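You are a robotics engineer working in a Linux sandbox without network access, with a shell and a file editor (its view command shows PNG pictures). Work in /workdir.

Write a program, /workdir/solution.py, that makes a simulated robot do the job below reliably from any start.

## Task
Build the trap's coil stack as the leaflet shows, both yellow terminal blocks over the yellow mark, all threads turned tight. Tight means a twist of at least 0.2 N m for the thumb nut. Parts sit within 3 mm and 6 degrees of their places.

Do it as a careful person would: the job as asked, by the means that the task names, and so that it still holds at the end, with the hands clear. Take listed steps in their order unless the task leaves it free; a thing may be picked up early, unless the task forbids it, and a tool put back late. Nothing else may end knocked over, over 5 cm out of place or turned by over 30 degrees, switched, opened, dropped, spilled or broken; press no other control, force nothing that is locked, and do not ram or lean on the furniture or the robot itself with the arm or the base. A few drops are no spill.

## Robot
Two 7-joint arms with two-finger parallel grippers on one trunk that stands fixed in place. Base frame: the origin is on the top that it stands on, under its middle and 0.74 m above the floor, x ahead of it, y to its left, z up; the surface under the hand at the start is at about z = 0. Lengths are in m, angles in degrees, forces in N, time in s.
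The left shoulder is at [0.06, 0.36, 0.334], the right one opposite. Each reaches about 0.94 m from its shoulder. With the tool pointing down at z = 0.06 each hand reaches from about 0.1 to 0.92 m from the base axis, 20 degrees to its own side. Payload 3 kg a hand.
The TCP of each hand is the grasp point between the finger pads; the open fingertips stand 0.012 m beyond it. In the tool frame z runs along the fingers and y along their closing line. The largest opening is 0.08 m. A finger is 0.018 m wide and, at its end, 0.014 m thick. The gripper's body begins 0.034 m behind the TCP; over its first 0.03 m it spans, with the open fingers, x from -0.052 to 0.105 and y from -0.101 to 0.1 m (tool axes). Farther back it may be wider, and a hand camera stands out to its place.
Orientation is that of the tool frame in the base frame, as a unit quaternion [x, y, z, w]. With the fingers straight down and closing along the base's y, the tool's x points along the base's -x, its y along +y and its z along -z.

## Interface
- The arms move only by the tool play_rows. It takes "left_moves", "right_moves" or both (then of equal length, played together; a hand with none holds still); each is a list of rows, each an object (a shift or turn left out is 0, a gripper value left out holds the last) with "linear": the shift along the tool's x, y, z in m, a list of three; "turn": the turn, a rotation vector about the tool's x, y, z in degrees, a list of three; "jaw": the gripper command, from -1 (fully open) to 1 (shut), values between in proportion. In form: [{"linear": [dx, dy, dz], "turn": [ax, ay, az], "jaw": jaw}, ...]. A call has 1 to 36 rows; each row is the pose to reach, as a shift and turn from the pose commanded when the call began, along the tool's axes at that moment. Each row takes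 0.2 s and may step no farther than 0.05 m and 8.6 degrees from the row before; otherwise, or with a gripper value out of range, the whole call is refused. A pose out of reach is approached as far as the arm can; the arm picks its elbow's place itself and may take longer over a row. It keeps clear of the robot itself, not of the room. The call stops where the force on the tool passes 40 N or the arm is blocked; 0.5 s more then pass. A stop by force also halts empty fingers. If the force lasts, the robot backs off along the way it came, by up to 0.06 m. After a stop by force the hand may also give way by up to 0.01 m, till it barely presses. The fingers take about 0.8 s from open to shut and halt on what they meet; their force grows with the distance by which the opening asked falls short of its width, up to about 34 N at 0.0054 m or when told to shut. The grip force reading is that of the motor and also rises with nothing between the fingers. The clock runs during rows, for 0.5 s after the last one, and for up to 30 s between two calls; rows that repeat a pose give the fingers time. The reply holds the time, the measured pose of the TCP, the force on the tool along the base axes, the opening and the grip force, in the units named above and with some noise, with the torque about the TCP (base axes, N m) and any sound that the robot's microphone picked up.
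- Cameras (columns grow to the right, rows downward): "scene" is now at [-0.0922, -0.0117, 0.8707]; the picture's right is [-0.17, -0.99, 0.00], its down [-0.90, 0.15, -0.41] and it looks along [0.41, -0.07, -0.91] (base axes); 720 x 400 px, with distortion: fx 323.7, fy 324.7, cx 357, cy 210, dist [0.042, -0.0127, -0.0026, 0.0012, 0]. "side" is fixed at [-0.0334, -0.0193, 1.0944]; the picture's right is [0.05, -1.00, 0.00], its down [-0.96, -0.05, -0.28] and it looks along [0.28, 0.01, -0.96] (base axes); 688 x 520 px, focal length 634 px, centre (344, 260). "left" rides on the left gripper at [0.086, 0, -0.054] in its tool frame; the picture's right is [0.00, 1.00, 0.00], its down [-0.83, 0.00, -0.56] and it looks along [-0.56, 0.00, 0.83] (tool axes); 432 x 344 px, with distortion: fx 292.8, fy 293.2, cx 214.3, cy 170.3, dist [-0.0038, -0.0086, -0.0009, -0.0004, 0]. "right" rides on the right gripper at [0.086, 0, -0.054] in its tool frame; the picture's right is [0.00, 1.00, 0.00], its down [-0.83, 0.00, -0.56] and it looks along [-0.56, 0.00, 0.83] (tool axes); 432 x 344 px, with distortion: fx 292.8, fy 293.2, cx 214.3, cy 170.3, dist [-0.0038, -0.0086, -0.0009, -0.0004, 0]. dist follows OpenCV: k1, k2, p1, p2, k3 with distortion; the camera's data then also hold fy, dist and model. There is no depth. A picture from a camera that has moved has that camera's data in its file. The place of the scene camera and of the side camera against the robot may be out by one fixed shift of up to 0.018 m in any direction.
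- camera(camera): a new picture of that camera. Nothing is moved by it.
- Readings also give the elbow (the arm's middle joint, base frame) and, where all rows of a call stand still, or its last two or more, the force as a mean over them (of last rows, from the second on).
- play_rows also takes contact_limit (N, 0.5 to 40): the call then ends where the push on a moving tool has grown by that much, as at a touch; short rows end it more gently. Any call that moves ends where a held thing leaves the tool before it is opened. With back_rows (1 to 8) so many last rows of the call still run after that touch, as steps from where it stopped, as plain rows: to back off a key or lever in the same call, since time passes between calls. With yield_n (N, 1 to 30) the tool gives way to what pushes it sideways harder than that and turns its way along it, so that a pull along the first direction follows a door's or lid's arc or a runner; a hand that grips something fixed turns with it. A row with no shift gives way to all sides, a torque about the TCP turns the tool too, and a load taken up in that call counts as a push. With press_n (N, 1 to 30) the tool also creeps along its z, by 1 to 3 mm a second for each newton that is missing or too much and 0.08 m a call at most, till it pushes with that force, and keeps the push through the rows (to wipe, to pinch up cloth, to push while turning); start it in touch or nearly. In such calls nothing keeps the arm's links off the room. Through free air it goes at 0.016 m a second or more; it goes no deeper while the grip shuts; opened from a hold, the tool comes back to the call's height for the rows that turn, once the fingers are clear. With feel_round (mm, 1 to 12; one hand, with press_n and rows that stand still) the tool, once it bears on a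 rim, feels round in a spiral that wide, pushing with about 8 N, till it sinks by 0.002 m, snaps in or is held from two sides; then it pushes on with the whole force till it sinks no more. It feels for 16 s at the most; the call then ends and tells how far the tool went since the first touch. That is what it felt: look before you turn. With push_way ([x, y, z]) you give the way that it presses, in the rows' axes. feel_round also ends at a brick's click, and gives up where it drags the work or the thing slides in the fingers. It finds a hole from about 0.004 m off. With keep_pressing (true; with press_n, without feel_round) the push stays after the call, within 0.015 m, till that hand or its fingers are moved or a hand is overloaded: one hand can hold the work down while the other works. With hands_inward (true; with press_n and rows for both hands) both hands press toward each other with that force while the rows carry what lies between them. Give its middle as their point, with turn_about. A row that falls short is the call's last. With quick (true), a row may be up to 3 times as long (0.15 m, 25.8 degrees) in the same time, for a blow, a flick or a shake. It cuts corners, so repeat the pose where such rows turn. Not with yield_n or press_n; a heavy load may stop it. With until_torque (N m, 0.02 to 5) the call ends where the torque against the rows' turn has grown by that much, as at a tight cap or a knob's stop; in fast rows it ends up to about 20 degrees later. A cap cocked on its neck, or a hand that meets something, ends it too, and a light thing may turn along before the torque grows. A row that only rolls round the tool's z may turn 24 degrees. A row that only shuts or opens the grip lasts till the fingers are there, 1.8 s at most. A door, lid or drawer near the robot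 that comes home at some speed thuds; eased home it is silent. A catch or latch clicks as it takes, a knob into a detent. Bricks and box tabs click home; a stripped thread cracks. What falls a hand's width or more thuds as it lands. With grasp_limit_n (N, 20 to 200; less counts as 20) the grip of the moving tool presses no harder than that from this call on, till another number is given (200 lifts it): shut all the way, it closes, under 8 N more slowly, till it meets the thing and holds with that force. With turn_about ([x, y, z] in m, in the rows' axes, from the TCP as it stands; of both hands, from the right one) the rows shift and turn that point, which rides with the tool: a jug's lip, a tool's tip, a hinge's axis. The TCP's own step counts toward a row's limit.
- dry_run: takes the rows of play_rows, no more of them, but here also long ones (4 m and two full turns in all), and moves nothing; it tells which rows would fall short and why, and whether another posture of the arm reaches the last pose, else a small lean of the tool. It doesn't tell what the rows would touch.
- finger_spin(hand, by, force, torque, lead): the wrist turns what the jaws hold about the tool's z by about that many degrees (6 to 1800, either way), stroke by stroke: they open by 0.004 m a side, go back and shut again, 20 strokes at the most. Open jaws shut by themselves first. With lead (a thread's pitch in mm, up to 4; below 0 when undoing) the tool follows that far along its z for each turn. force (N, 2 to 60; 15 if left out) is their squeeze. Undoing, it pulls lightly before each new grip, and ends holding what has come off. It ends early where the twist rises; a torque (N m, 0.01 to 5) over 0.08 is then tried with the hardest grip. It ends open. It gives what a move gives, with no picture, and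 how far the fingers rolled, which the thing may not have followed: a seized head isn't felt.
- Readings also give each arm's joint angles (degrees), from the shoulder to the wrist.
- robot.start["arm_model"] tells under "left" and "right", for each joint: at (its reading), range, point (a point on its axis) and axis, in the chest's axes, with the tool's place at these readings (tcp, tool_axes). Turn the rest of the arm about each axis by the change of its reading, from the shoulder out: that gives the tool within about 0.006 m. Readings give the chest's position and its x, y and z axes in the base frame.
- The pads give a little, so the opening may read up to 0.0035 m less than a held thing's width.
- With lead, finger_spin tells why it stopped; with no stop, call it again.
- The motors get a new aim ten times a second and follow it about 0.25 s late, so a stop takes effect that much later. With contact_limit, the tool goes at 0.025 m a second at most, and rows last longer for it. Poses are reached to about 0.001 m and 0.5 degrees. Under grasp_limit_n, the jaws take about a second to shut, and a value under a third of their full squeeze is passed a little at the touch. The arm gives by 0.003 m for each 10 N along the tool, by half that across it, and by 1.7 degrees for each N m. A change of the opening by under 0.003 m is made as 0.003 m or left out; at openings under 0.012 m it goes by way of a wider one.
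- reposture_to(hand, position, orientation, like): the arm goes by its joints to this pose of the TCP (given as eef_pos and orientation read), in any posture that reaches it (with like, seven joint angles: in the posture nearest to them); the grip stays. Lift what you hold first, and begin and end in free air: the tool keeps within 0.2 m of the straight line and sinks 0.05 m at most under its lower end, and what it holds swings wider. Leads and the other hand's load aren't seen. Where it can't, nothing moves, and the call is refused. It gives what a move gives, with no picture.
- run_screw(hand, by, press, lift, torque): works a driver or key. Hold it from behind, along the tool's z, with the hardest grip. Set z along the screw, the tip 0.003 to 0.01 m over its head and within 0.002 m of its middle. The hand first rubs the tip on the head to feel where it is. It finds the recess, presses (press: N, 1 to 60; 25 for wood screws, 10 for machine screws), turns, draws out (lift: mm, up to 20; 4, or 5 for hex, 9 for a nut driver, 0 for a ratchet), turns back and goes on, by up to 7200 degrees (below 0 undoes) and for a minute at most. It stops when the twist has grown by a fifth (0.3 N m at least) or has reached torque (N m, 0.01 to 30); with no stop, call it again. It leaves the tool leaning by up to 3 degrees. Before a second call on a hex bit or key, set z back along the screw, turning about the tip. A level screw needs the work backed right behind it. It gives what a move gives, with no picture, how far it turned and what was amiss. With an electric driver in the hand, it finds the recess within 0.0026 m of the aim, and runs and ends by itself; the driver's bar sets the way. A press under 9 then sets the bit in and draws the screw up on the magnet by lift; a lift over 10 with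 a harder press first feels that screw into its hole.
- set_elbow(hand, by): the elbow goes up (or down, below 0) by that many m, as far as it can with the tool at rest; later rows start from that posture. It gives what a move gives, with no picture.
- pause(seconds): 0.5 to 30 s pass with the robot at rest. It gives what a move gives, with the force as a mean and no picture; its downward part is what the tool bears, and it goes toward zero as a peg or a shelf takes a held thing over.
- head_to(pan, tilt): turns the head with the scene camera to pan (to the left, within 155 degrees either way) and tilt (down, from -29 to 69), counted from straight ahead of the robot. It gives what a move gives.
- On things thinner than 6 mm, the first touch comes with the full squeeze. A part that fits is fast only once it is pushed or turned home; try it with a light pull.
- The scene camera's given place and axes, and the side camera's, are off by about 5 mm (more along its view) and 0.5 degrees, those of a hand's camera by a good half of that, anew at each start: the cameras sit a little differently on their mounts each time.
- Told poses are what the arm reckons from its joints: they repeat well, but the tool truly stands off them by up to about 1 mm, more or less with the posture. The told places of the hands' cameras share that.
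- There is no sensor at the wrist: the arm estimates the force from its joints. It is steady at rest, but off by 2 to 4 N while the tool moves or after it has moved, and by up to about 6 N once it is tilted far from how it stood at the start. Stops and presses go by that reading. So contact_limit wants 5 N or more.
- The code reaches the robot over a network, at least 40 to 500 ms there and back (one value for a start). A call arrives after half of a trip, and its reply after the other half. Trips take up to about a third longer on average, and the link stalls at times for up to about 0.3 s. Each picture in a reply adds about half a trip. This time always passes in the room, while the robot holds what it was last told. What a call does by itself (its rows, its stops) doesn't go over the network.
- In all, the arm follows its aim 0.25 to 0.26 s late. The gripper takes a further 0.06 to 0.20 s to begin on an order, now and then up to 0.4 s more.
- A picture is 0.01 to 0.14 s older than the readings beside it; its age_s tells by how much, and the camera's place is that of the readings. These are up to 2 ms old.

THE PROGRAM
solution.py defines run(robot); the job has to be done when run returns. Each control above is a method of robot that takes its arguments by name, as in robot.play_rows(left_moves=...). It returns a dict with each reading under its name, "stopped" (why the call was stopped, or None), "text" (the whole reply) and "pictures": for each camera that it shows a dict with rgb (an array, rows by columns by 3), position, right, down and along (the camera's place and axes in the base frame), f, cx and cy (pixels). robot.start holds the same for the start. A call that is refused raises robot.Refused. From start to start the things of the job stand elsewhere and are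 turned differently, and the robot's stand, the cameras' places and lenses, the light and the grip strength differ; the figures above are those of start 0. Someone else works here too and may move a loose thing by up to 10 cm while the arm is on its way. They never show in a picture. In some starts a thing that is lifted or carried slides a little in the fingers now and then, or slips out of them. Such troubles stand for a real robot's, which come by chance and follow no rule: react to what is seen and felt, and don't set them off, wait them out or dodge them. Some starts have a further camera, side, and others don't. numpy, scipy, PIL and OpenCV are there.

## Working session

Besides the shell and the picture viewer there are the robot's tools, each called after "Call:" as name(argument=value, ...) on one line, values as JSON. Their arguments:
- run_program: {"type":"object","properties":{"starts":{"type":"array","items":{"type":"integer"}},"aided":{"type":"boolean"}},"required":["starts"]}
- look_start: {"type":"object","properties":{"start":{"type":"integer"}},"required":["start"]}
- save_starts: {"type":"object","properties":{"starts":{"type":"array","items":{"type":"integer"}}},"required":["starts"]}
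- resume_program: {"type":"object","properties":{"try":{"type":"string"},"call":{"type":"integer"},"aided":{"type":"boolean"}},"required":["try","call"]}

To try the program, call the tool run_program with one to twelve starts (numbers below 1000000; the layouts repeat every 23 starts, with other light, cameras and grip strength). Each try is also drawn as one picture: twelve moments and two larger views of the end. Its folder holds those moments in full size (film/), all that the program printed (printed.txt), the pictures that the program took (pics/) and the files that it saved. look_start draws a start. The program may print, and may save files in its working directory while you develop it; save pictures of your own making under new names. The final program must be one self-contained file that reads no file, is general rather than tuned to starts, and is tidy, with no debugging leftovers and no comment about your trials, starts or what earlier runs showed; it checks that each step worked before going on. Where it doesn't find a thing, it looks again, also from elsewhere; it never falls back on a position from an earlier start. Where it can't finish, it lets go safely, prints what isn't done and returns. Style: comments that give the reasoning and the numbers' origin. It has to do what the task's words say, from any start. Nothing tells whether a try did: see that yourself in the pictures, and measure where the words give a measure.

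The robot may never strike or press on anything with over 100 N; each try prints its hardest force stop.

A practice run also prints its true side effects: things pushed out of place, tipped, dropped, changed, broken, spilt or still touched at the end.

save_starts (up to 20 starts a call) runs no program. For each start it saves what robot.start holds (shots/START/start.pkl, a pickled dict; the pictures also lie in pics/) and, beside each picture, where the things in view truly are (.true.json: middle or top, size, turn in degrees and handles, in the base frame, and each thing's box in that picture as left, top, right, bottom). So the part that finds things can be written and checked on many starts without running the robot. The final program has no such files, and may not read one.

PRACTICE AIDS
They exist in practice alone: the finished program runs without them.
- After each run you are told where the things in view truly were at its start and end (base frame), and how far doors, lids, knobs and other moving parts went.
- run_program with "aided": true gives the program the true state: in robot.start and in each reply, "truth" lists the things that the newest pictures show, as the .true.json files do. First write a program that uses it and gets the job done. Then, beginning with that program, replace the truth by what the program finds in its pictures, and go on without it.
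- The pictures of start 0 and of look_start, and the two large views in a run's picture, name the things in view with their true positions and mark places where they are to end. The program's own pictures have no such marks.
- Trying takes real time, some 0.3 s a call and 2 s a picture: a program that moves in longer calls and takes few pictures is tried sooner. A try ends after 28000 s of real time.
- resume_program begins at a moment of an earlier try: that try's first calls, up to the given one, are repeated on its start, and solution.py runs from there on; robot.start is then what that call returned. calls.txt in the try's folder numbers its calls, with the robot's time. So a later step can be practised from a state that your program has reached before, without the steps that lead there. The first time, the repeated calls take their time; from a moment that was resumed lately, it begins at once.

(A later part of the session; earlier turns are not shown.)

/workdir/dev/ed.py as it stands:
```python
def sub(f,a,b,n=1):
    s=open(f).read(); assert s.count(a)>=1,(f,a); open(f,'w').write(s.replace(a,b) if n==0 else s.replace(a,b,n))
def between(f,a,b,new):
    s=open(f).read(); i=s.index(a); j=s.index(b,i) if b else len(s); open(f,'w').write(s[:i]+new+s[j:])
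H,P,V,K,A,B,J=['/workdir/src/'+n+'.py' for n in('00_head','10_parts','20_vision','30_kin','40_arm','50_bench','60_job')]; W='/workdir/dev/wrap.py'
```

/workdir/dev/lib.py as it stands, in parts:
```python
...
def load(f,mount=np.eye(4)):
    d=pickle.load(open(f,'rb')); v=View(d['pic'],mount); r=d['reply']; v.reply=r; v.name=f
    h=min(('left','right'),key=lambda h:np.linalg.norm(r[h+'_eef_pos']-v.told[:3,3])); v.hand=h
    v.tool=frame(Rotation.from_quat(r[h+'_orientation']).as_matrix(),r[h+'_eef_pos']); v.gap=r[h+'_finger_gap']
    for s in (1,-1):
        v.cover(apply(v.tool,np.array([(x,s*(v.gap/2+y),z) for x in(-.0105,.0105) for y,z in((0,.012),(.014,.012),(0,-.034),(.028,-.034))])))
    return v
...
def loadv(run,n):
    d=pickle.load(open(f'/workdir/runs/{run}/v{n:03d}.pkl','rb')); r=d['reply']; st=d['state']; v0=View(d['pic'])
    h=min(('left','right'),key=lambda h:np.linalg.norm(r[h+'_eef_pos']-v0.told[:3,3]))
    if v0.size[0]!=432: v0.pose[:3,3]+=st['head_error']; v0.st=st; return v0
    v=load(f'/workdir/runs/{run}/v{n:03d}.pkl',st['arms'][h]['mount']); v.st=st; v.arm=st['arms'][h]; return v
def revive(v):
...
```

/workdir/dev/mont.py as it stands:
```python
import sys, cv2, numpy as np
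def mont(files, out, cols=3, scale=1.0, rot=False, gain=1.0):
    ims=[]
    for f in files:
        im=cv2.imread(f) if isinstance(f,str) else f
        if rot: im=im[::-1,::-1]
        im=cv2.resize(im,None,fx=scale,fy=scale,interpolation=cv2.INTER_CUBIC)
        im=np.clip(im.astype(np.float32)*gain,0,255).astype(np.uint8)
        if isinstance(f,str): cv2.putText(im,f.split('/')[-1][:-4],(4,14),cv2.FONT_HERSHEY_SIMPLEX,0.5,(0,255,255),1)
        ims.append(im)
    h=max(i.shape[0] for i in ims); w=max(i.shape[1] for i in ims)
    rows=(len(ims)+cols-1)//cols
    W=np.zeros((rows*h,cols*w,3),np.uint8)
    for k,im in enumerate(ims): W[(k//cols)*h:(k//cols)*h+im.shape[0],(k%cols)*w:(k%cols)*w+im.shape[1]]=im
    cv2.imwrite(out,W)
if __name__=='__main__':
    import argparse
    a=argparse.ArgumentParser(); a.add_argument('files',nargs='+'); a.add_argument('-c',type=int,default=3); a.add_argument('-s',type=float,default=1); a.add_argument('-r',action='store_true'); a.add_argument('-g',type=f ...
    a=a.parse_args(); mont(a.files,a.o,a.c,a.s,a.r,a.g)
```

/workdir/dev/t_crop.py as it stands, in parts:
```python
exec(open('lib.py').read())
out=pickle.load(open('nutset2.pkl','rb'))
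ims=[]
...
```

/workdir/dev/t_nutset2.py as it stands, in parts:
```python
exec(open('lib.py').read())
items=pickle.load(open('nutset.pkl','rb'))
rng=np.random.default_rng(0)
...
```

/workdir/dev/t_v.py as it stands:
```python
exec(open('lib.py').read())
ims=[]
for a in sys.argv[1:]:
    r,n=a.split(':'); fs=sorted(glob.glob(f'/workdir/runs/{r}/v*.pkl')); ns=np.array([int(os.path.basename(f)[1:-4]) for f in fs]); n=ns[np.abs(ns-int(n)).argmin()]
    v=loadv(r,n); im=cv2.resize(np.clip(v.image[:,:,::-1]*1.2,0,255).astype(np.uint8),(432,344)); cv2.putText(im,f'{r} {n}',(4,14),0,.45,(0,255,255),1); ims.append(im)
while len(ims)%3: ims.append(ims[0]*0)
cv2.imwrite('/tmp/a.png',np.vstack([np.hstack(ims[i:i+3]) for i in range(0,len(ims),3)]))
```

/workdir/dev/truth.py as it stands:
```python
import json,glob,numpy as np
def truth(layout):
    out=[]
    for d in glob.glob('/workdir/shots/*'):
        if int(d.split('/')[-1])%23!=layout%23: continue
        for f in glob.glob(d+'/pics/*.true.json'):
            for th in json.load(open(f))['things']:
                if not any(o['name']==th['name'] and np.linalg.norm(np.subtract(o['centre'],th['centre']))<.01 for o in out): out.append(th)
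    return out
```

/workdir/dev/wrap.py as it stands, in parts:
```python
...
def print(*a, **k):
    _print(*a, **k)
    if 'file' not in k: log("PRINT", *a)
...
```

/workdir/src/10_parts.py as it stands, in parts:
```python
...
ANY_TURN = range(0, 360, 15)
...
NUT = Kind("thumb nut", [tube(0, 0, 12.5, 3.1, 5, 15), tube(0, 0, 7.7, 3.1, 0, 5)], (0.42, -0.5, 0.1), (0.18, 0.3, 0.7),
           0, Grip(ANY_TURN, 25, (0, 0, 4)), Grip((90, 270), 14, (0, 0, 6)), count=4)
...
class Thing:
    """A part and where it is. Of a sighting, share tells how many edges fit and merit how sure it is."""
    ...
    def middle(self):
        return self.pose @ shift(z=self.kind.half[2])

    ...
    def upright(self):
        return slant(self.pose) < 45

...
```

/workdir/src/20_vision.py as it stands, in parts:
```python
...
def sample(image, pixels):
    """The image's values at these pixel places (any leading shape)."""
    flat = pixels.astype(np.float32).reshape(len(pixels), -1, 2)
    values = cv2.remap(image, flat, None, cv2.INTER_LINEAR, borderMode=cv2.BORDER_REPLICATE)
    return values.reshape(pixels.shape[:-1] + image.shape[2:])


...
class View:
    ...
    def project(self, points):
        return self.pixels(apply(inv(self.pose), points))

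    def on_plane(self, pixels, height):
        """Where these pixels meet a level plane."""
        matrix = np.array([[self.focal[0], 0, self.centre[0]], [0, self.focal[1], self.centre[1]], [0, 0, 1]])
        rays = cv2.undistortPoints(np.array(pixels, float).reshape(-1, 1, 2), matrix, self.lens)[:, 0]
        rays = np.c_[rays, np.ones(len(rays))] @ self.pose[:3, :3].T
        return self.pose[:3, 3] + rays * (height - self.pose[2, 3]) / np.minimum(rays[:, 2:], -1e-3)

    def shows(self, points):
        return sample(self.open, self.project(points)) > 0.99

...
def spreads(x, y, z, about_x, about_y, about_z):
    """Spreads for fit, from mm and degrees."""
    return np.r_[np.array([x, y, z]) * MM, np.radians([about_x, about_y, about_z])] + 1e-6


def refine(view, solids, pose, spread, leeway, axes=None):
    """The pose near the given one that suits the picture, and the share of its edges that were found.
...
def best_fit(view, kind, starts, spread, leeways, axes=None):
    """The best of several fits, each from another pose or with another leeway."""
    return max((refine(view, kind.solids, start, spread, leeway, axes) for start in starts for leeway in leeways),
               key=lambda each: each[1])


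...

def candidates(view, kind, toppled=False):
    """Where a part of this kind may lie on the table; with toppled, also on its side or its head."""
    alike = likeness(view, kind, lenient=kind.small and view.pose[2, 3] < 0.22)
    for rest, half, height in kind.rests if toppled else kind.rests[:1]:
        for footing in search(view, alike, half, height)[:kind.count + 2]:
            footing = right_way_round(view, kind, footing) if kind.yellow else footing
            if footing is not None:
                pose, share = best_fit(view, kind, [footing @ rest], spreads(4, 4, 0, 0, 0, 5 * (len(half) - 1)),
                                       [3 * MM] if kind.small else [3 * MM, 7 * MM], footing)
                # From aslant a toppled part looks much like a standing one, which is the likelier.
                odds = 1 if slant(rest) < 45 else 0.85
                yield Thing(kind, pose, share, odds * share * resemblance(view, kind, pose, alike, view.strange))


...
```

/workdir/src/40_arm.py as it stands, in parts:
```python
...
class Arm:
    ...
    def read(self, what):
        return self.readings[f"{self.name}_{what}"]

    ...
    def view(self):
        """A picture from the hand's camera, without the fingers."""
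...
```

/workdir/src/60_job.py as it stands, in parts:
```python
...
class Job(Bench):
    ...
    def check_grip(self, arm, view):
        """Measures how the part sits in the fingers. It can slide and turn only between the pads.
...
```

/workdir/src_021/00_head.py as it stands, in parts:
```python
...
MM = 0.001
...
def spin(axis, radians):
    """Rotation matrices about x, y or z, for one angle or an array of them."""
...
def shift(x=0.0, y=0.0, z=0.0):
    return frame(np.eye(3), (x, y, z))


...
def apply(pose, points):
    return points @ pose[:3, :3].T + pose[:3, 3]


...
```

View /tmp/a.png

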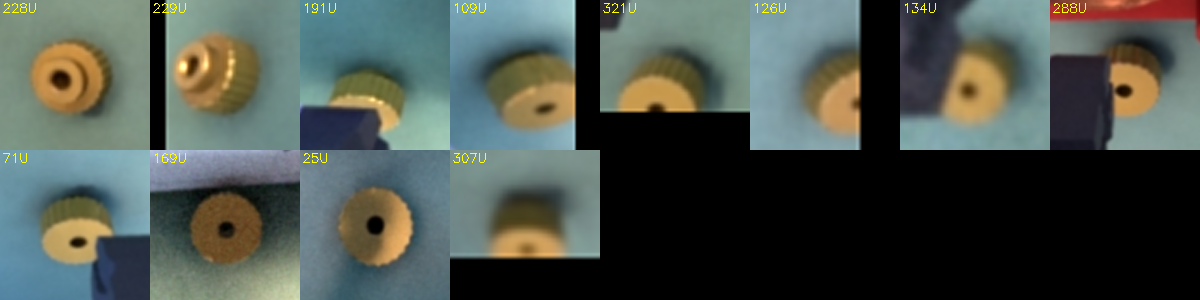

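```bash
cd /workdir; head -75 runs/022_start3/log.txt | grep -v "play_r\|repost" | cut -c1-330; ls runs/022_start3 | head -20; grep -i nut shots/3/pics/*scene*.true.json | head; cd dev; python t_v.py 022_start3:1 022_start3:32 022_start3:69
```

```text
[   0.0|     3] #1 camera scene
[   7.5|    20] #4 camera scene
[   7.5|    20]   refine find_leaflet [ 2.12  4.26 -7.52  1.01 -0.04 -0.58] share 0.99
[  13.7|    35] #6 camera left
[  18.4|    45] #8 camera left
[  26.1|    64] #10 camera left
[  26.1|    64]   calibrate (41.4s) left mount [ 1.59  0.11  4.75  0.26 -0.2   0.13] base [300.21 -99.05] -90.12
[  32.3|    77] #13 camera right
[  38.0|    90] #15 camera right
[  41.4|    97] #17 camera right
[  41.4|    98]   calibrate (34.4s) right mount [-0.9  -2.32  1.65  0.15 -0.07  0.17] base [ 300.21 -100.03] -90.02
[  41.4|   105]   note (6.4s) cradle 426.5,121.4,99 m0.75; red 218.3,209.3,135 m0.63; blue 373.6,-349.6,-23 m0.61; clamp 209.8,-292.9,72 m0.37; cell 66.4,217.9,151 m0.63; nut 267.2,-453.0,0 m0.45; sleeve 286.2,74.6,-0 m0.45; sleeve 337.1,270.3,-0 m0.42; sleeve 212.1,76.1,-0 m0.39; nut 492.7,-401.5,0 m0.35; sleeve(s90 z0) 156.8,-
[  41.4|   106]   choose_pick (1.3s) right red coil at [218.29 209.29] tilt 0  cost 3.98
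[  50.0|   120] #19 camera right
[  50.0|   123]   note (2.6s) red 220.0,213.8,135 m0.58
[  60.2|   141]   choose_entry (0.1s) cost 4.03 turn 0 drop 0.0
[  60.2|   141]   route (0.1s) 4 postures
[  73.7|   173] PRINT FORCED DROP of red coil step 0 at base [ 59.  87. 133.]
[  73.7|   173] PRINT Trying again: forced slip.
[  78.5|   184] #32 camera right
[  78.5|   197]   note (13.0s) red(s7 z0) 418.3,-149.3,-63 m0.45; nut 420.2,-275.6,-0 m0.64
[  78.5|   197]   choose_pick (0.3s) right red coil at [ 416.9  -149.37] tilt 0  cost 2.35
[  89.5|   209] #34 camera right
[  89.5|   221]   note (12.1s) red(s7 z1) 417.8,-149.2,-63 m0.47
[ 104.0|   237]   choose_entry (0.1s) cost 3.55 turn 0 drop 0.0
[ 104.0|   237]   route (0.2s) 4 postures
[ 110.8|   250] #42 camera right
[ 110.8|   251]   grip red coil [-0.39  0.67 -0.05 -0.   -0.06 -0.27] share~0.68
[ 110.8|   251]   refine check_base [-0.93 -0.56  1.06  0.    0.    0.07] share 0.98
[ 124.2|   277] #48 camera right
[ 124.2|   277]   refine check_base [-0.95 -0.39  1.69  0.   -0.    0.04] share 0.84
[ 124.2|   277]   refine sits [ 0.23  0.02 -0.41  0.18  0.02  0.08] share 0.82
[ 124.2|   277]   choose_pick (0.2s) left cell cradle at [426.5  121.38] tilt 0  cost 2.00
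[ 126.5|   279]   route (0.1s) 3 postures
[ 136.8|   295] #54 camera left
calls.txt
film
film.png
log.txt
pics
printed.txt
solution.py
v001.pkl
v004.pkl
v006.pkl
v008.pkl
v010.pkl
v013.pkl
v015.pkl
v017.pkl
v019.pkl
v032.pkl
v034.pkl
v042.pkl
v048.pkl
{"time_s": 0.0, "things": [{"name": "red coil", "centre": [0.22, 0.214, 0.011], "size": [0.118, 0.096, 0.022], "yaw": 135.0, "tilt": 0, "foot_top_z": [0.0, 0.022], "box": [271, 217, 314, 258]}, {"name": "blue coil", "centre": [0.373, -0.353, 0.011], "size": [0.118, 0.096, 0.022], "yaw": -23.0, "tilt": 0, "foot_top_z": [0.0, 0.022], "box": [425, 173, 456, 206]}, {"name": "cell cradle", "centre": [0.43, 0.123, 0.008], "size": [0.118, 0.096, 0.016], "yaw": 98.0, "tilt": 0, "foot_top_z": [0.0, 0.016], "box": [302, 171, 335, 198]}, {"name": "glass cell", "centre": [0.068, 0.222, 0.011], "size": [0.07, 0.022, 0.022], "yaw": 153.0, "tilt": 0, "foot_top_z": [0.0, 0.022], "box": [279, 269, 297, 292]}, {"name": "clamp plate", "centre": [0.209, -0.295, 0.01], "size": [0.118, 0.096, 0.019], "yaw": 72.0, "tilt": 0, "foot_top_z": [0.0, 0.019], "box": [416, 215, 453, 246]}, {"name": "spacer sleeve", "centre": [0.341, 0.275, 0.014], "size": [0.016, 0.016, 0.028], "yaw": 153.0, "tilt": 0, "foot_top_z": [0.0, 0.028], "box": [274, 202, 280, 209]}, {"name": "spacer sleeve", "centre": [0.288, 0.077, 0.014], "size": [0.016, 0.016, 0.028], "yaw": -115.0, "tilt": 0, "foot_top_z": [0.0, 0.028], "box": [328, 212, 333, 219]}, {"name": "spacer sleeve", "centre": [0.147, -0.07, 0.014], "size": [0.016, 0.016, 0.028], "yaw": 102.0, "tilt": 0, "foot_top_z": [0.0, 0.028], "box": [372, 247, 377, 254]}, {"name": "spacer sleeve", "centre": [0.213, 0.078, 0.014], "size": [0.016, 0.016, 0.028], "yaw": -124.0, "tilt": 0, "foot_top_z": [0.0, 0.028], "box": [328,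 232, 333, 239]}, {"name": "thumb nut", "centre": [0.493, -0.406, 0.008], "size": [0.026, 0.026, 0.015], "yaw": 37.0, "tilt": 0, "foot_top_z": [0.0, 0.015], "box": [446, 158, 452, 164]}, {"name": "thumb nut", "centre": [0.202, -0.511, 0.008], "size": [0.026, 0.026, 0.015], "yaw": 61.0, "tilt": 0, "foot_top_z": [0.0, 0.015]}, {"name": "thumb nut", "centre": [0.266, -0.457, 0.008], "size": [0.026, 0.026, 0.015], "yaw": -122.0, "tilt": 0, "foot_top_z": [0.0, 0.015], "box": [472, 208, 481, 216]}, {"name": "thumb nut", "centre": [0.432, -0.233, 0.008], "size": [0.026, 0.026, 0.015], "yaw": 157.0, "tilt": 0, "foot_top_z": [0.0, 0.015], "box": [405, 174, 411, 181]}, {"name": "leaflet", "centre": [0.61, -0.107, 0.133], "size": [0.42, 0.193, 0.265], "yaw": -88.0, "tilt": 0, "foot_top_z": [0.0, 0.265], "box": [311, 76, 431, 167]}, {"name": "ruler", "centre": [0.65, 0.35, 0.002], "size": [0.312, 0.034, 0.003], "yaw": -86.0, "tilt": 0, "foot_top_z": [0.0, 0.003], "box": [226, 135, 301, 150]}]}
```

View /tmp/a.png

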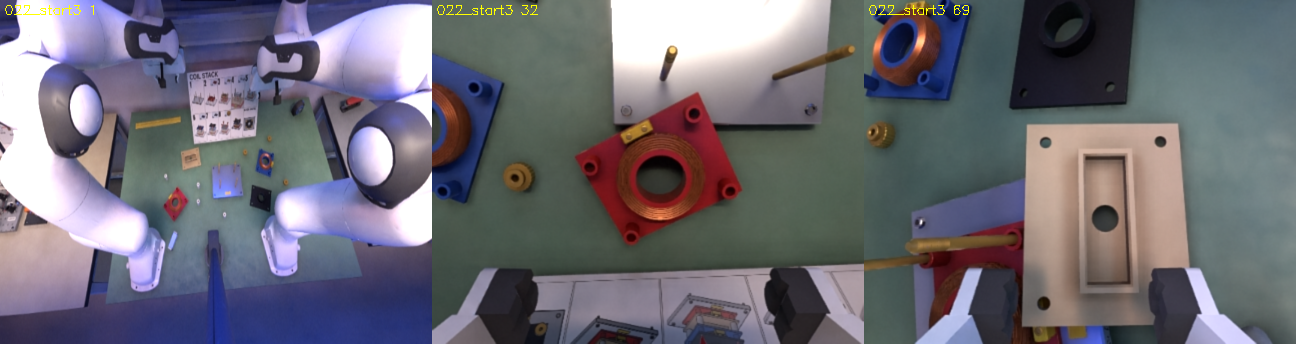

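```bash
cd /workdir/dev; cat > e1.py <<'E'
exec(open('ed.py').read())
sub(V,'''def candidates(view, kind, toppled=False):''','''def right_way_up(view, nut):
    """A nut on its head passes for an upright one, but for the boss on its plain top face.

    From the hole to the rim, the log of the brightness then spans over 0.3, and else under 0.2."""
    spokes = spin("z", np.radians(ANY_TURN))[:, None, :, 0] * np.linspace(5.2, 10.4, 9)[:, None] + [0, 0, 15]
    spokes = apply(nut.pose, spokes * MM)
    spans = np.ptp(sample(view.logs, view.project(spokes)).mean(2), axis=1)[view.shows(spokes).all(1)]
    if len(spans) < 8 or spans.mean() < 0.25:
        return nut
    turned = nut.pose @ NUT.rests[2][0]
    rim = apply(turned, NUT.solids[0].middle)
    in_line = view.on_plane(view.project(apply(nut.pose, NUT.solids[0].middle[None])), rim[2])[0]
    pose, share = best_fit(view, NUT, [turned, shift(*in_line - rim) @ turned], spreads(4, 4, 0, 0, 0, 0), [3 * MM])
    return Thing(NUT, pose, share, nut.merit) if share > nut.share else nut


def candidates(view, kind, toppled=False):''')
E
python e1.py; cat > t_nutset4.py <<'E'
exec(open('lib.py').read())
out=pickle.load(open('nutset2.pkl','rb'))
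FL={228,229,265,266,310,311,312,313,314,315,316,317,347,348}; LY={328,*range(330,345)}
def span(view,nut):
    spokes = spin("z", np.radians(ANY_TURN))[:, None, :, 0] * np.linspace(5.2, 10.4, 9)[:, None] + [0, 0, 15]
    spokes = apply(nut.pose, spokes * MM)
    s= np.ptp(sample(view.logs, view.project(spokes)).mean(2), axis=1)[view.shows(spokes).all(1)]
    return len(s), s.mean() if len(s) else 0
U=[]
for k,(run,n,dropped,pose,merit) in enumerate(out):
    if k>331 and k in LY: continue
    v=loadv(run,n); t=Thing(NUT,pose)
    if not t.upright(): continue
    t.share=refine(v,NUT.solids,pose,spreads(4,4,0,0,0,0),3*MM)[1]
    r=right_way_up(v,t); s=span(v,t)
    if k in FL or k in LY or not r.upright(): print(k,k in FL,r.upright(),s,round(t.share,2),round(r.share,2),(r.pose-t.pose)[:3,3]*1e3)
    else: U.append((s[1],s[0],k,round(np.linalg.norm(v.pose[:3,3]-pose[:3,3]),2)))
print(sorted(U)[-8:])
print('in hand')
U=[]
for run,n,dropped,w in pickle.load(open('nutset.pkl','rb')):
    if w!='grip': continue
    v=loadv(run,n); j=revive(v); arm=j.active; op=v.open.copy()
    try: j.check_grip(arm,v)
    except Trouble as e: print(run,n,e); continue
    v.open=op
    t=Thing(NUT,arm.pose()@arm.held.pose); t.share=refine(v,NUT.solids,t.pose,spreads(0,0,0,0,0,0),1*MM)[1]
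    s=span(v,t); r=right_way_up(v,t)
    U.append((round(s[1],2),s[0],run,n,r.upright(),round(t.share,2),round(r.share,2)))
for u in sorted(U)[-12:]: print(u)
print(sorted(u[5] for u in U)[:20])
E
python t_nutset4.py; cd ..; awk '/#392 /{f=1} f{print; n++} n>150{exit}' runs/023_start3/log.txt | grep -v "repost\|route" | cut -c1-170 | sed -n '1,12p;45,110p'
```

```text
109 False False (18, np.float32(0.3391394)) 0.48 0.49 [ 1.225 -7.915 15.   ]
228 True False (24, np.float32(0.42485943)) 0.84 0.9 [ 0.718 -1.946 15.   ]
229 True False (24, np.float32(0.46066555)) 0.81 0.95 [ 5.337 -2.817 15.   ]
265 True False (24, np.float32(0.95368785)) 0.67 0.74 [-1.974  1.991 15.   ]
266 True False (24, np.float32(0.45434105)) 0.69 0.75 [ 1.526 -2.382 15.   ]
310 True False (24, np.float32(0.5329698)) 0.76 0.84 [ 0.338  2.537 15.   ]
311 True False (24, np.float32(0.44778585)) 0.61 0.82 [-0.039 -1.655 15.   ]
312 True False (24, np.float32(0.5659712)) 0.74 0.82 [ 1.693 -2.664 15.   ]
314 True False (24, np.float32(0.62499624)) 0.69 0.81 [-0.217  2.371 15.   ]
316 True False (24, np.float32(0.32976484)) 0.75 0.87 [ 2.284  0.173 15.   ]
317 True False (24, np.float32(0.44702277)) 0.71 0.86 [ 2.402 -2.261 15.   ]
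328 False True (24, np.float32(0.2544488)) 0.53 0.53 [0. 0. 0.]
330 False True (24, np.float32(0.5574712)) 0.57 0.57 [0. 0. 0.]
331 False True (24, np.float32(0.3831377)) 0.7 0.7 [0. 0. 0.]
347 True False (24, np.float32(0.37030074)) 0.76 0.88 [ 0.366 -1.875 15.   ]
348 True False (24, np.float32(0.4310259)) 0.76 0.83 [ 2.831 -0.733 15.   ]
[(np.float32(0.12048027), 24, 283, np.float64(0.19)), (np.float32(0.12129885), 24, 79, np.float64(0.17)), (np.float32(0.1337061), 5, 307, np.float64(0.52)), (np.float32(0.13633862), 24, 154, np.float64(0.16)), (np.float32(0.14950049), 24, 107, np.float64(0.16)), (np.float32(0.18586522), 24, 25, np.float64(0.19)), (np.float32(0.2093563), 22, 134, np.float64(0.48)), (np.float32(0.3423533), 15, 321, np.float64(0.36))]
in hand
(np.float32(0.17), 20, '014_start5', 257, True, np.float64(0.87), np.float64(0.87))
(np.float32(0.17), 21, '019_start127', 317, True, np.float64(0.9), np.float64(0.9))
(np.float32(0.18), 18, '020_start118', 221, True, np.float64(0.91), np.float64(0.91))
(np.float32(0.18), 18, '020_start127', 248, True, np.float64(0.85), np.float64(0.85))
(np.float32(0.18), 21, '020_start127', 214, True, np.float64(0.9), np.float64(0.9))
(np.float32(0.19), 20, '022_start12', 275, True, np.float64(0.87), np.float64(0.87))
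(np.float32(0.19), 21, '019_start123', 206, True, np.float64(0.88), np.float64(0.88))
(np.float32(0.2), 17, '022_start12', 297, True, np.float64(0.89), np.float64(0.89))
(np.float32(0.24), 19, '022_start12', 363, True, np.float64(0.82), np.float64(0.82))
(np.float32(0.57), 18, '023_start7', 309, True, np.float64(0.64), np.float64(0.64))
(np.float32(0.65), 19, '023_start3', 441, False, np.float64(0.44), np.float64(0.73))
(np.float32(0.88), 21, '023_start0', 314, False, np.float64(0.53), np.float64(0.6))
[np.float64(0.44), np.float64(0.53), np.float64(0.62), np.float64(0.64), np.float64(0.66), np.float64(0.71), np.float64(0.72), np.float64(0.73), np.float64(0.74), np.float64(0.75), np.float64(0.75), np.float64(0.76), np.float64(0.77), np.float64(0.77), np.float64(0.78), np.float64(0.78), np.float64(0.78), np.float64(0.79), np.float64(0.81), np.float64(0.81)]
[1224.3|  1913] PRINT Trying again: the thumb nut slipped out of the fingers.
[1225.8|  1914] #394 play_r r  p=[ 456.7 -379.1  113.3] F=[-0.5, -0.7, -1.9] gap=29.9/0.0   
[1229.4|  1919] #396 camera right
[1229.4|  1923]   note (3.3s) nut 537.4,-352.7,-0 m0.51
[1229.4|  1928]   choose_pick (0.9s) right thumb nut at [ 537.38 -352.67] tilt 15  cost 2.79
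[1239.6|  1935] #397 play_r r  p=[ 476.8 -412.1  186.6] F=[0.4, 1.9, -0.3] gap=40.0/0.0   
[1246.7|  1943] #400 camera right
[1246.7|  1944]   note (1.1s) nut 537.8,-348.2,-0 m0.54
[1250.1|  1947] #401 play_r r  p=[ 538.2 -354.2   52.4] F=[-0.5, 2.2, 0.2] gap=40.0/0.1   
[1253.2|  1950] #402 play_r r {'contact_limit': 7} p=[ 538.  -348.8   17.5] F=[-0.9, 0.7, 1.7] gap=40.0/0.0   
[1254.6|  1951] #403 play_r r {'grasp_limit_n': 200} p=[ 538.  -348.8   17.6] F=[-1.1, 1.0, 2.1] gap=23.0/38.0   
[1256.2|  1954] #404 play_r r  p=[ 537.2 -358.1   87. ] F=[1.4, 1.1, -1.1] gap=23.0/38.0   
[1311.3|  2036] #432 camera right
[1311.3|  2039]   note (3.6s) nut 315.6,82.0,-0 m0.56
[1311.3|  2040]   choose_pick (1.2s) right thumb nut at [315.61  81.98] tilt 0  cost 1.31
[1318.4|  2045] #434 camera right
[1318.4|  2047]   note (1.8s) nut 315.7,84.5,-0 m0.64
[1322.5|  2050] #435 play_r r  p=[316.1  85.1  51.1] F=[1.2, 2.6, 0.9] gap=40.0/0.0   
[1325.5|  2051] #436 play_r r {'contact_limit': 7} p=[315.5  84.8  15.8] F=[2.0, 0.3, 0.9] gap=40.0/0.1   
[1327.1|  2053] #437 play_r r {'grasp_limit_n': 200} p=[315.4  84.8  15.8] F=[1.9, 0.4, 1.0] gap=24.5/37.5   
[1328.5|  2054] #438 play_r r  p=[315.2  84.   85.9] F=[-0.4, 1.1, -3.6] gap=24.5/37.4   
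[1328.5|  2054]   choose_entry (0.3s) cost 2.68 turn 180 drop 0.0
[1333.6|  2061] #441 camera right
[1333.6|  2061]   grip thumb nut [-0.    0.45  0.75 -0.02 -0.11 -0.  ] share~0.45
[1333.6|  2061]   refine check_base [-1.29  0.06  0.5  -0.   -0.    0.14] share 0.79
[1335.3|  2063] #442 play_r r  p=[336.6 -52.5 130.1] F=[1.2, 0.1, 0.7] gap=24.5/37.9   
[1337.0|  2064] #443 play_r r {'contact_limit': 7} p=[336.3 -52.2 123.2] F=[1.2, 2.1, 2.4] gap=24.5/37.9   row 4: TOUCH
[1338.2|  2066] #444 play_r r {'contact_limit': 7} p=[336.2 -52.1 123.2] F=[0.7, 2.3, 1.8] gap=24.5/38.2   row 2: TOUCH
[1343.9|  2076] #445 play_r r {'press_n': 8, 'feel_round': 4, 'push_way': [-0.0018471392331173672, -0.0007656432102640169, 0.999998000931566]} p=[333.5 -54.7 111.9] F=[0.
[1345.2|  2079] #446 play_r r {'contact_limit': 7} p=[333.4 -54.9 118.2] F=[1.3, 0.9, -0.9] gap=24.5/38.4   
[1414.1|  2177] #447 finger r {'by': 1800, 'force': 15, 'torque': 0.3, 'lead': 1.0} p=[335.7 -53.2 113.7] F=[0.7, 0.4, 0.9] gap=39.6/0.0  990.0 
[1415.2|  2178] #448 play_r r  p=[335.7 -53.2 113.7] F=[0.7, 0.5, 1.0] gap=39.6/0.1   
[1416.3|  2179] #449 play_r r  p=[335.8 -53.2 116.2] F=[0.9, 0.4, 0.1] gap=39.6/0.1   
[1478.2|  2285] #450 finger r {'by': 1800, 'force': 15, 'torque': 0.3, 'lead': 1.0} p=[335.  -52.8 115.9] F=[1.8, 1.8, 0.0] gap=37.4/0.0  900.0 
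[1479.8|  2287] #451 play_r r  p=[335.  -52.8 115.8] F=[1.7, 1.8, -0.1] gap=40.3/0.0   
[1480.9|  2288] #452 play_r r  p=[335.  -52.8 115.9] F=[1.7, 1.8, 0.0] gap=40.3/0.1   
[1541.5|  2413] #453 finger r {'by': 1800, 'force': 15, 'torque': 0.3, 'lead': 1.0} p=[335.6 -53.3 116.2] F=[1.1, 3.3, -0.6] gap=37.4/0.2  900.0 
[1543.0|  2416] #454 play_r r  p=[335.6 -53.3 116.1] F=[1.1, 3.3, -0.7] gap=40.3/0.0   
[1544.1|  2416] #455 play_r r  p=[335.6 -53.3 116.1] F=[1.1, 3.3, -0.8] gap=40.3/0.0   
[1606.4|  2511] #456 finger r {'by': 1800, 'force': 15, 'torque': 0.3, 'lead': 1.0} p=[335.  -52.6 116.1] F=[1.6, 1.6, -1.3] gap=37.4/0.1  900.0 
[1608.0|  2511] #457 play_r r  p=[335.  -52.6 116.1] F=[1.7, 1.6, -1.3] gap=40.3/0.0   
[1609.0|  2512] #458 play_r r  p=[335.  -52.6 116.1] F=[1.7, 1.5, -1.4] gap=40.3/0.1   
[1671.0|  2588] #459 finger r {'by': 1800, 'force': 15, 'torque': 0.3, 'lead': 1.0} p=[335.4 -52.6 116.1] F=[1.2, 1.6, -0.1] gap=37.4/0.0  900.0 
[1672.6|  2589] #460 play_r r  p=[335.4 -52.6 116. ] F=[1.2, 1.6, -0.2] gap=40.3/0.1   
[1673.6|  2590] #461 play_r r  p=[335.5 -52.6 116.1] F=[1.2, 1.6, -0.2] gap=40.3/0.1   
[1735.0|  2686] #462 finger r {'by': 1800, 'force': 15, 'torque': 0.3, 'lead': 1.0} p=[335.2 -52.6 116.4] F=[0.4, 1.2, -0.7] gap=37.4/0.0  900.0 
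[1736.6|  2687] #463 play_r r  p=[335.2 -52.6 116.4] F=[0.5, 1.2, -0.7] gap=40.3/0.0   
[1737.7|  2688] #464 play_r r  p=[335.2 -52.6 116.4] F=[0.5, 1.3, -0.8] gap=40.3/0.1   
[1799.3|  2783] #465 finger r {'by': 1800, 'force': 15, 'torque': 0.3, 'lead': 1.0} p=[335.  -52.4 116.2] F=[1.6, 1.2, -0.8] gap=37.4/0.0  900.0 
[1801.1|  2785] #466 play_r r  p=[334.9 -52.4 116.2] F=[1.5, 1.2, -0.8] gap=40.3/0.0   
[1802.2|  2786] #467 play_r r  p=[334.9 -52.4 116.2] F=[1.5, 1.1, -0.8] gap=40.3/0.1   
[1863.4|  2883] #468 finger r {'by': 1800, 'force': 15, 'torque': 0.3, 'lead': 1.0} p=[335.3 -53.  115.9] F=[0.3, 1.3, -2.4] gap=37.4/0.1  900.0 
[1865.0|  2884] #469 play_r r  p=[335.3 -53.  115.9] F=[0.4, 1.3, -2.5] gap=40.3/0.1   
[1866.1|  2885] #470 play_r r  p=[335.3 -53.  115.9] F=[0.4, 1.4, -2.4] gap=40.3/0.0   
[1866.1|  2885] PRINT Trying again: a nut did not come tight.
[1867.4|  2886] #471 play_r r  p=[335.  -53.3 157.6] F=[1.6, 1.1, -4.0] gap=40.3/0.1   
[1869.3|  2888] #473 camera right
[1869.3|  2892]   note (4.0s) nut(s1 z93) 333.6,-52.0,-0 m0.53
[1869.3|  2898]   choose_pick (0.7s) right thumb nut at [333.69 -52.08] tilt 15  cost 3.12
[1882.1|  2907] #475 camera right
[1882.1|  2911]   note (3.6s) nut(s0 z92) 335.0,-53.4,0 m0.50
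[1887.9|  2916] #476 play_r r  p=[339.4 -49.4 144.3] F=[-0.5, 0.9, 1.1] gap=40.3/0.1   
[1891.0|  2918] #477 play_r r {'contact_limit': 7} p=[336.1 -52.8 110.1] F=[1.8, 1.8, 0.8] gap=40.3/0.1   
[1934.6|  3018] #478 finger r {'by': 1800, 'force': 15, 'torque': 0.3, 'lead': 1.0} p=[340.9 -47.5 123.1] F=[2.3, 0.7, -0.4] gap=0.4/0.0  460.0 the grip shut on nothing
[1936.0|  3022] #479 play_r r  p=[340.8 -47.5 123.1] F=[2.3, 0.9, -0.9] gap=40.3/0.0   
[1937.2|  3023] #480 play_r r  p=[341.  -47.4 117. ] F=[2.0, 0.1, 0.3] gap=40.3/0.1   
[1959.2|  3072] #481 finger r {'by': 1800, 'force': 15, 'torque': 0.3, 'lead': 1.0} p=[341.5 -48.1 123.2] F=[0.3, 1.5, 0.0] gap=0.0/0.1  170.0 the grip shut on nothing
[1960.7|  3075] #482 play_r r  p=[341.4 -48.1 123.1] F=[0.2, 1.5, -0.5] gap=40.0/0.2   
[1961.7|  3075] #483 play_r r  p=[341.5 -47.7 116.9] F=[0.3, 0.7, 1.0] gap=40.0/0.0   
[1984.0|  3112] #484 finger r {'by': 1800, 'force': 15, 'torque': 0.3, 'lead': 1.0} p=[341.2 -47.5 123.2] F=[0.8, 0.0, 0.3] gap=0.4/0.0  180.0 the grip shut on nothing
[1985.6|  3116] #485 play_r r  p=[341.2 -47.6 123.1] F=[1.0, -0.1, -0.2] gap=40.3/0.1   
[1986.7|  3117] #486 play_r r  p=[341.6 -47.3 116.4] F=[1.4, -0.7, 0.7] gap=40.3/0.0   
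[1989.7|  3124] #487 finger r {'by': 1800, 'force': 15, 'torque': 0.3, 'lead': 1.0} p=[339.  -49.6 120.4] F=[0.2, -0.3, -0.8] gap=14.4/17.6  0.0 the grip shut on nothing
[1991.2|  3127] #488 play_r r  p=[339.  -49.7 120.3] F=[0.6, 0.4, -1.3] gap=40.0/0.2   
[1992.2|  3128] #489 play_r r  p=[339.3 -49.4 116.9] F=[1.0, 0.8, -0.5] gap=40.0/0.1   
[2014.2|  3168] #490 finger r {'by': 1800, 'force': 15, 'torque': 0.3, 'lead': 1.0} p=[341.1 -48.3 123.2] F=[0.2, 0.4, -1.7] gap=0.0/0.0  180.0 the grip shut on nothing
[2015.7|  3171] #491 play_r r  p=[341.1 -48.3 123.2] F=[0.4, 0.6, -1.9] gap=40.0/0.0   
[2016.8|  3172] #492 play_r r  p=[341.3 -47.8 116.9] F=[0.5, -0.1, -1.1] gap=40.0/0.0   
```

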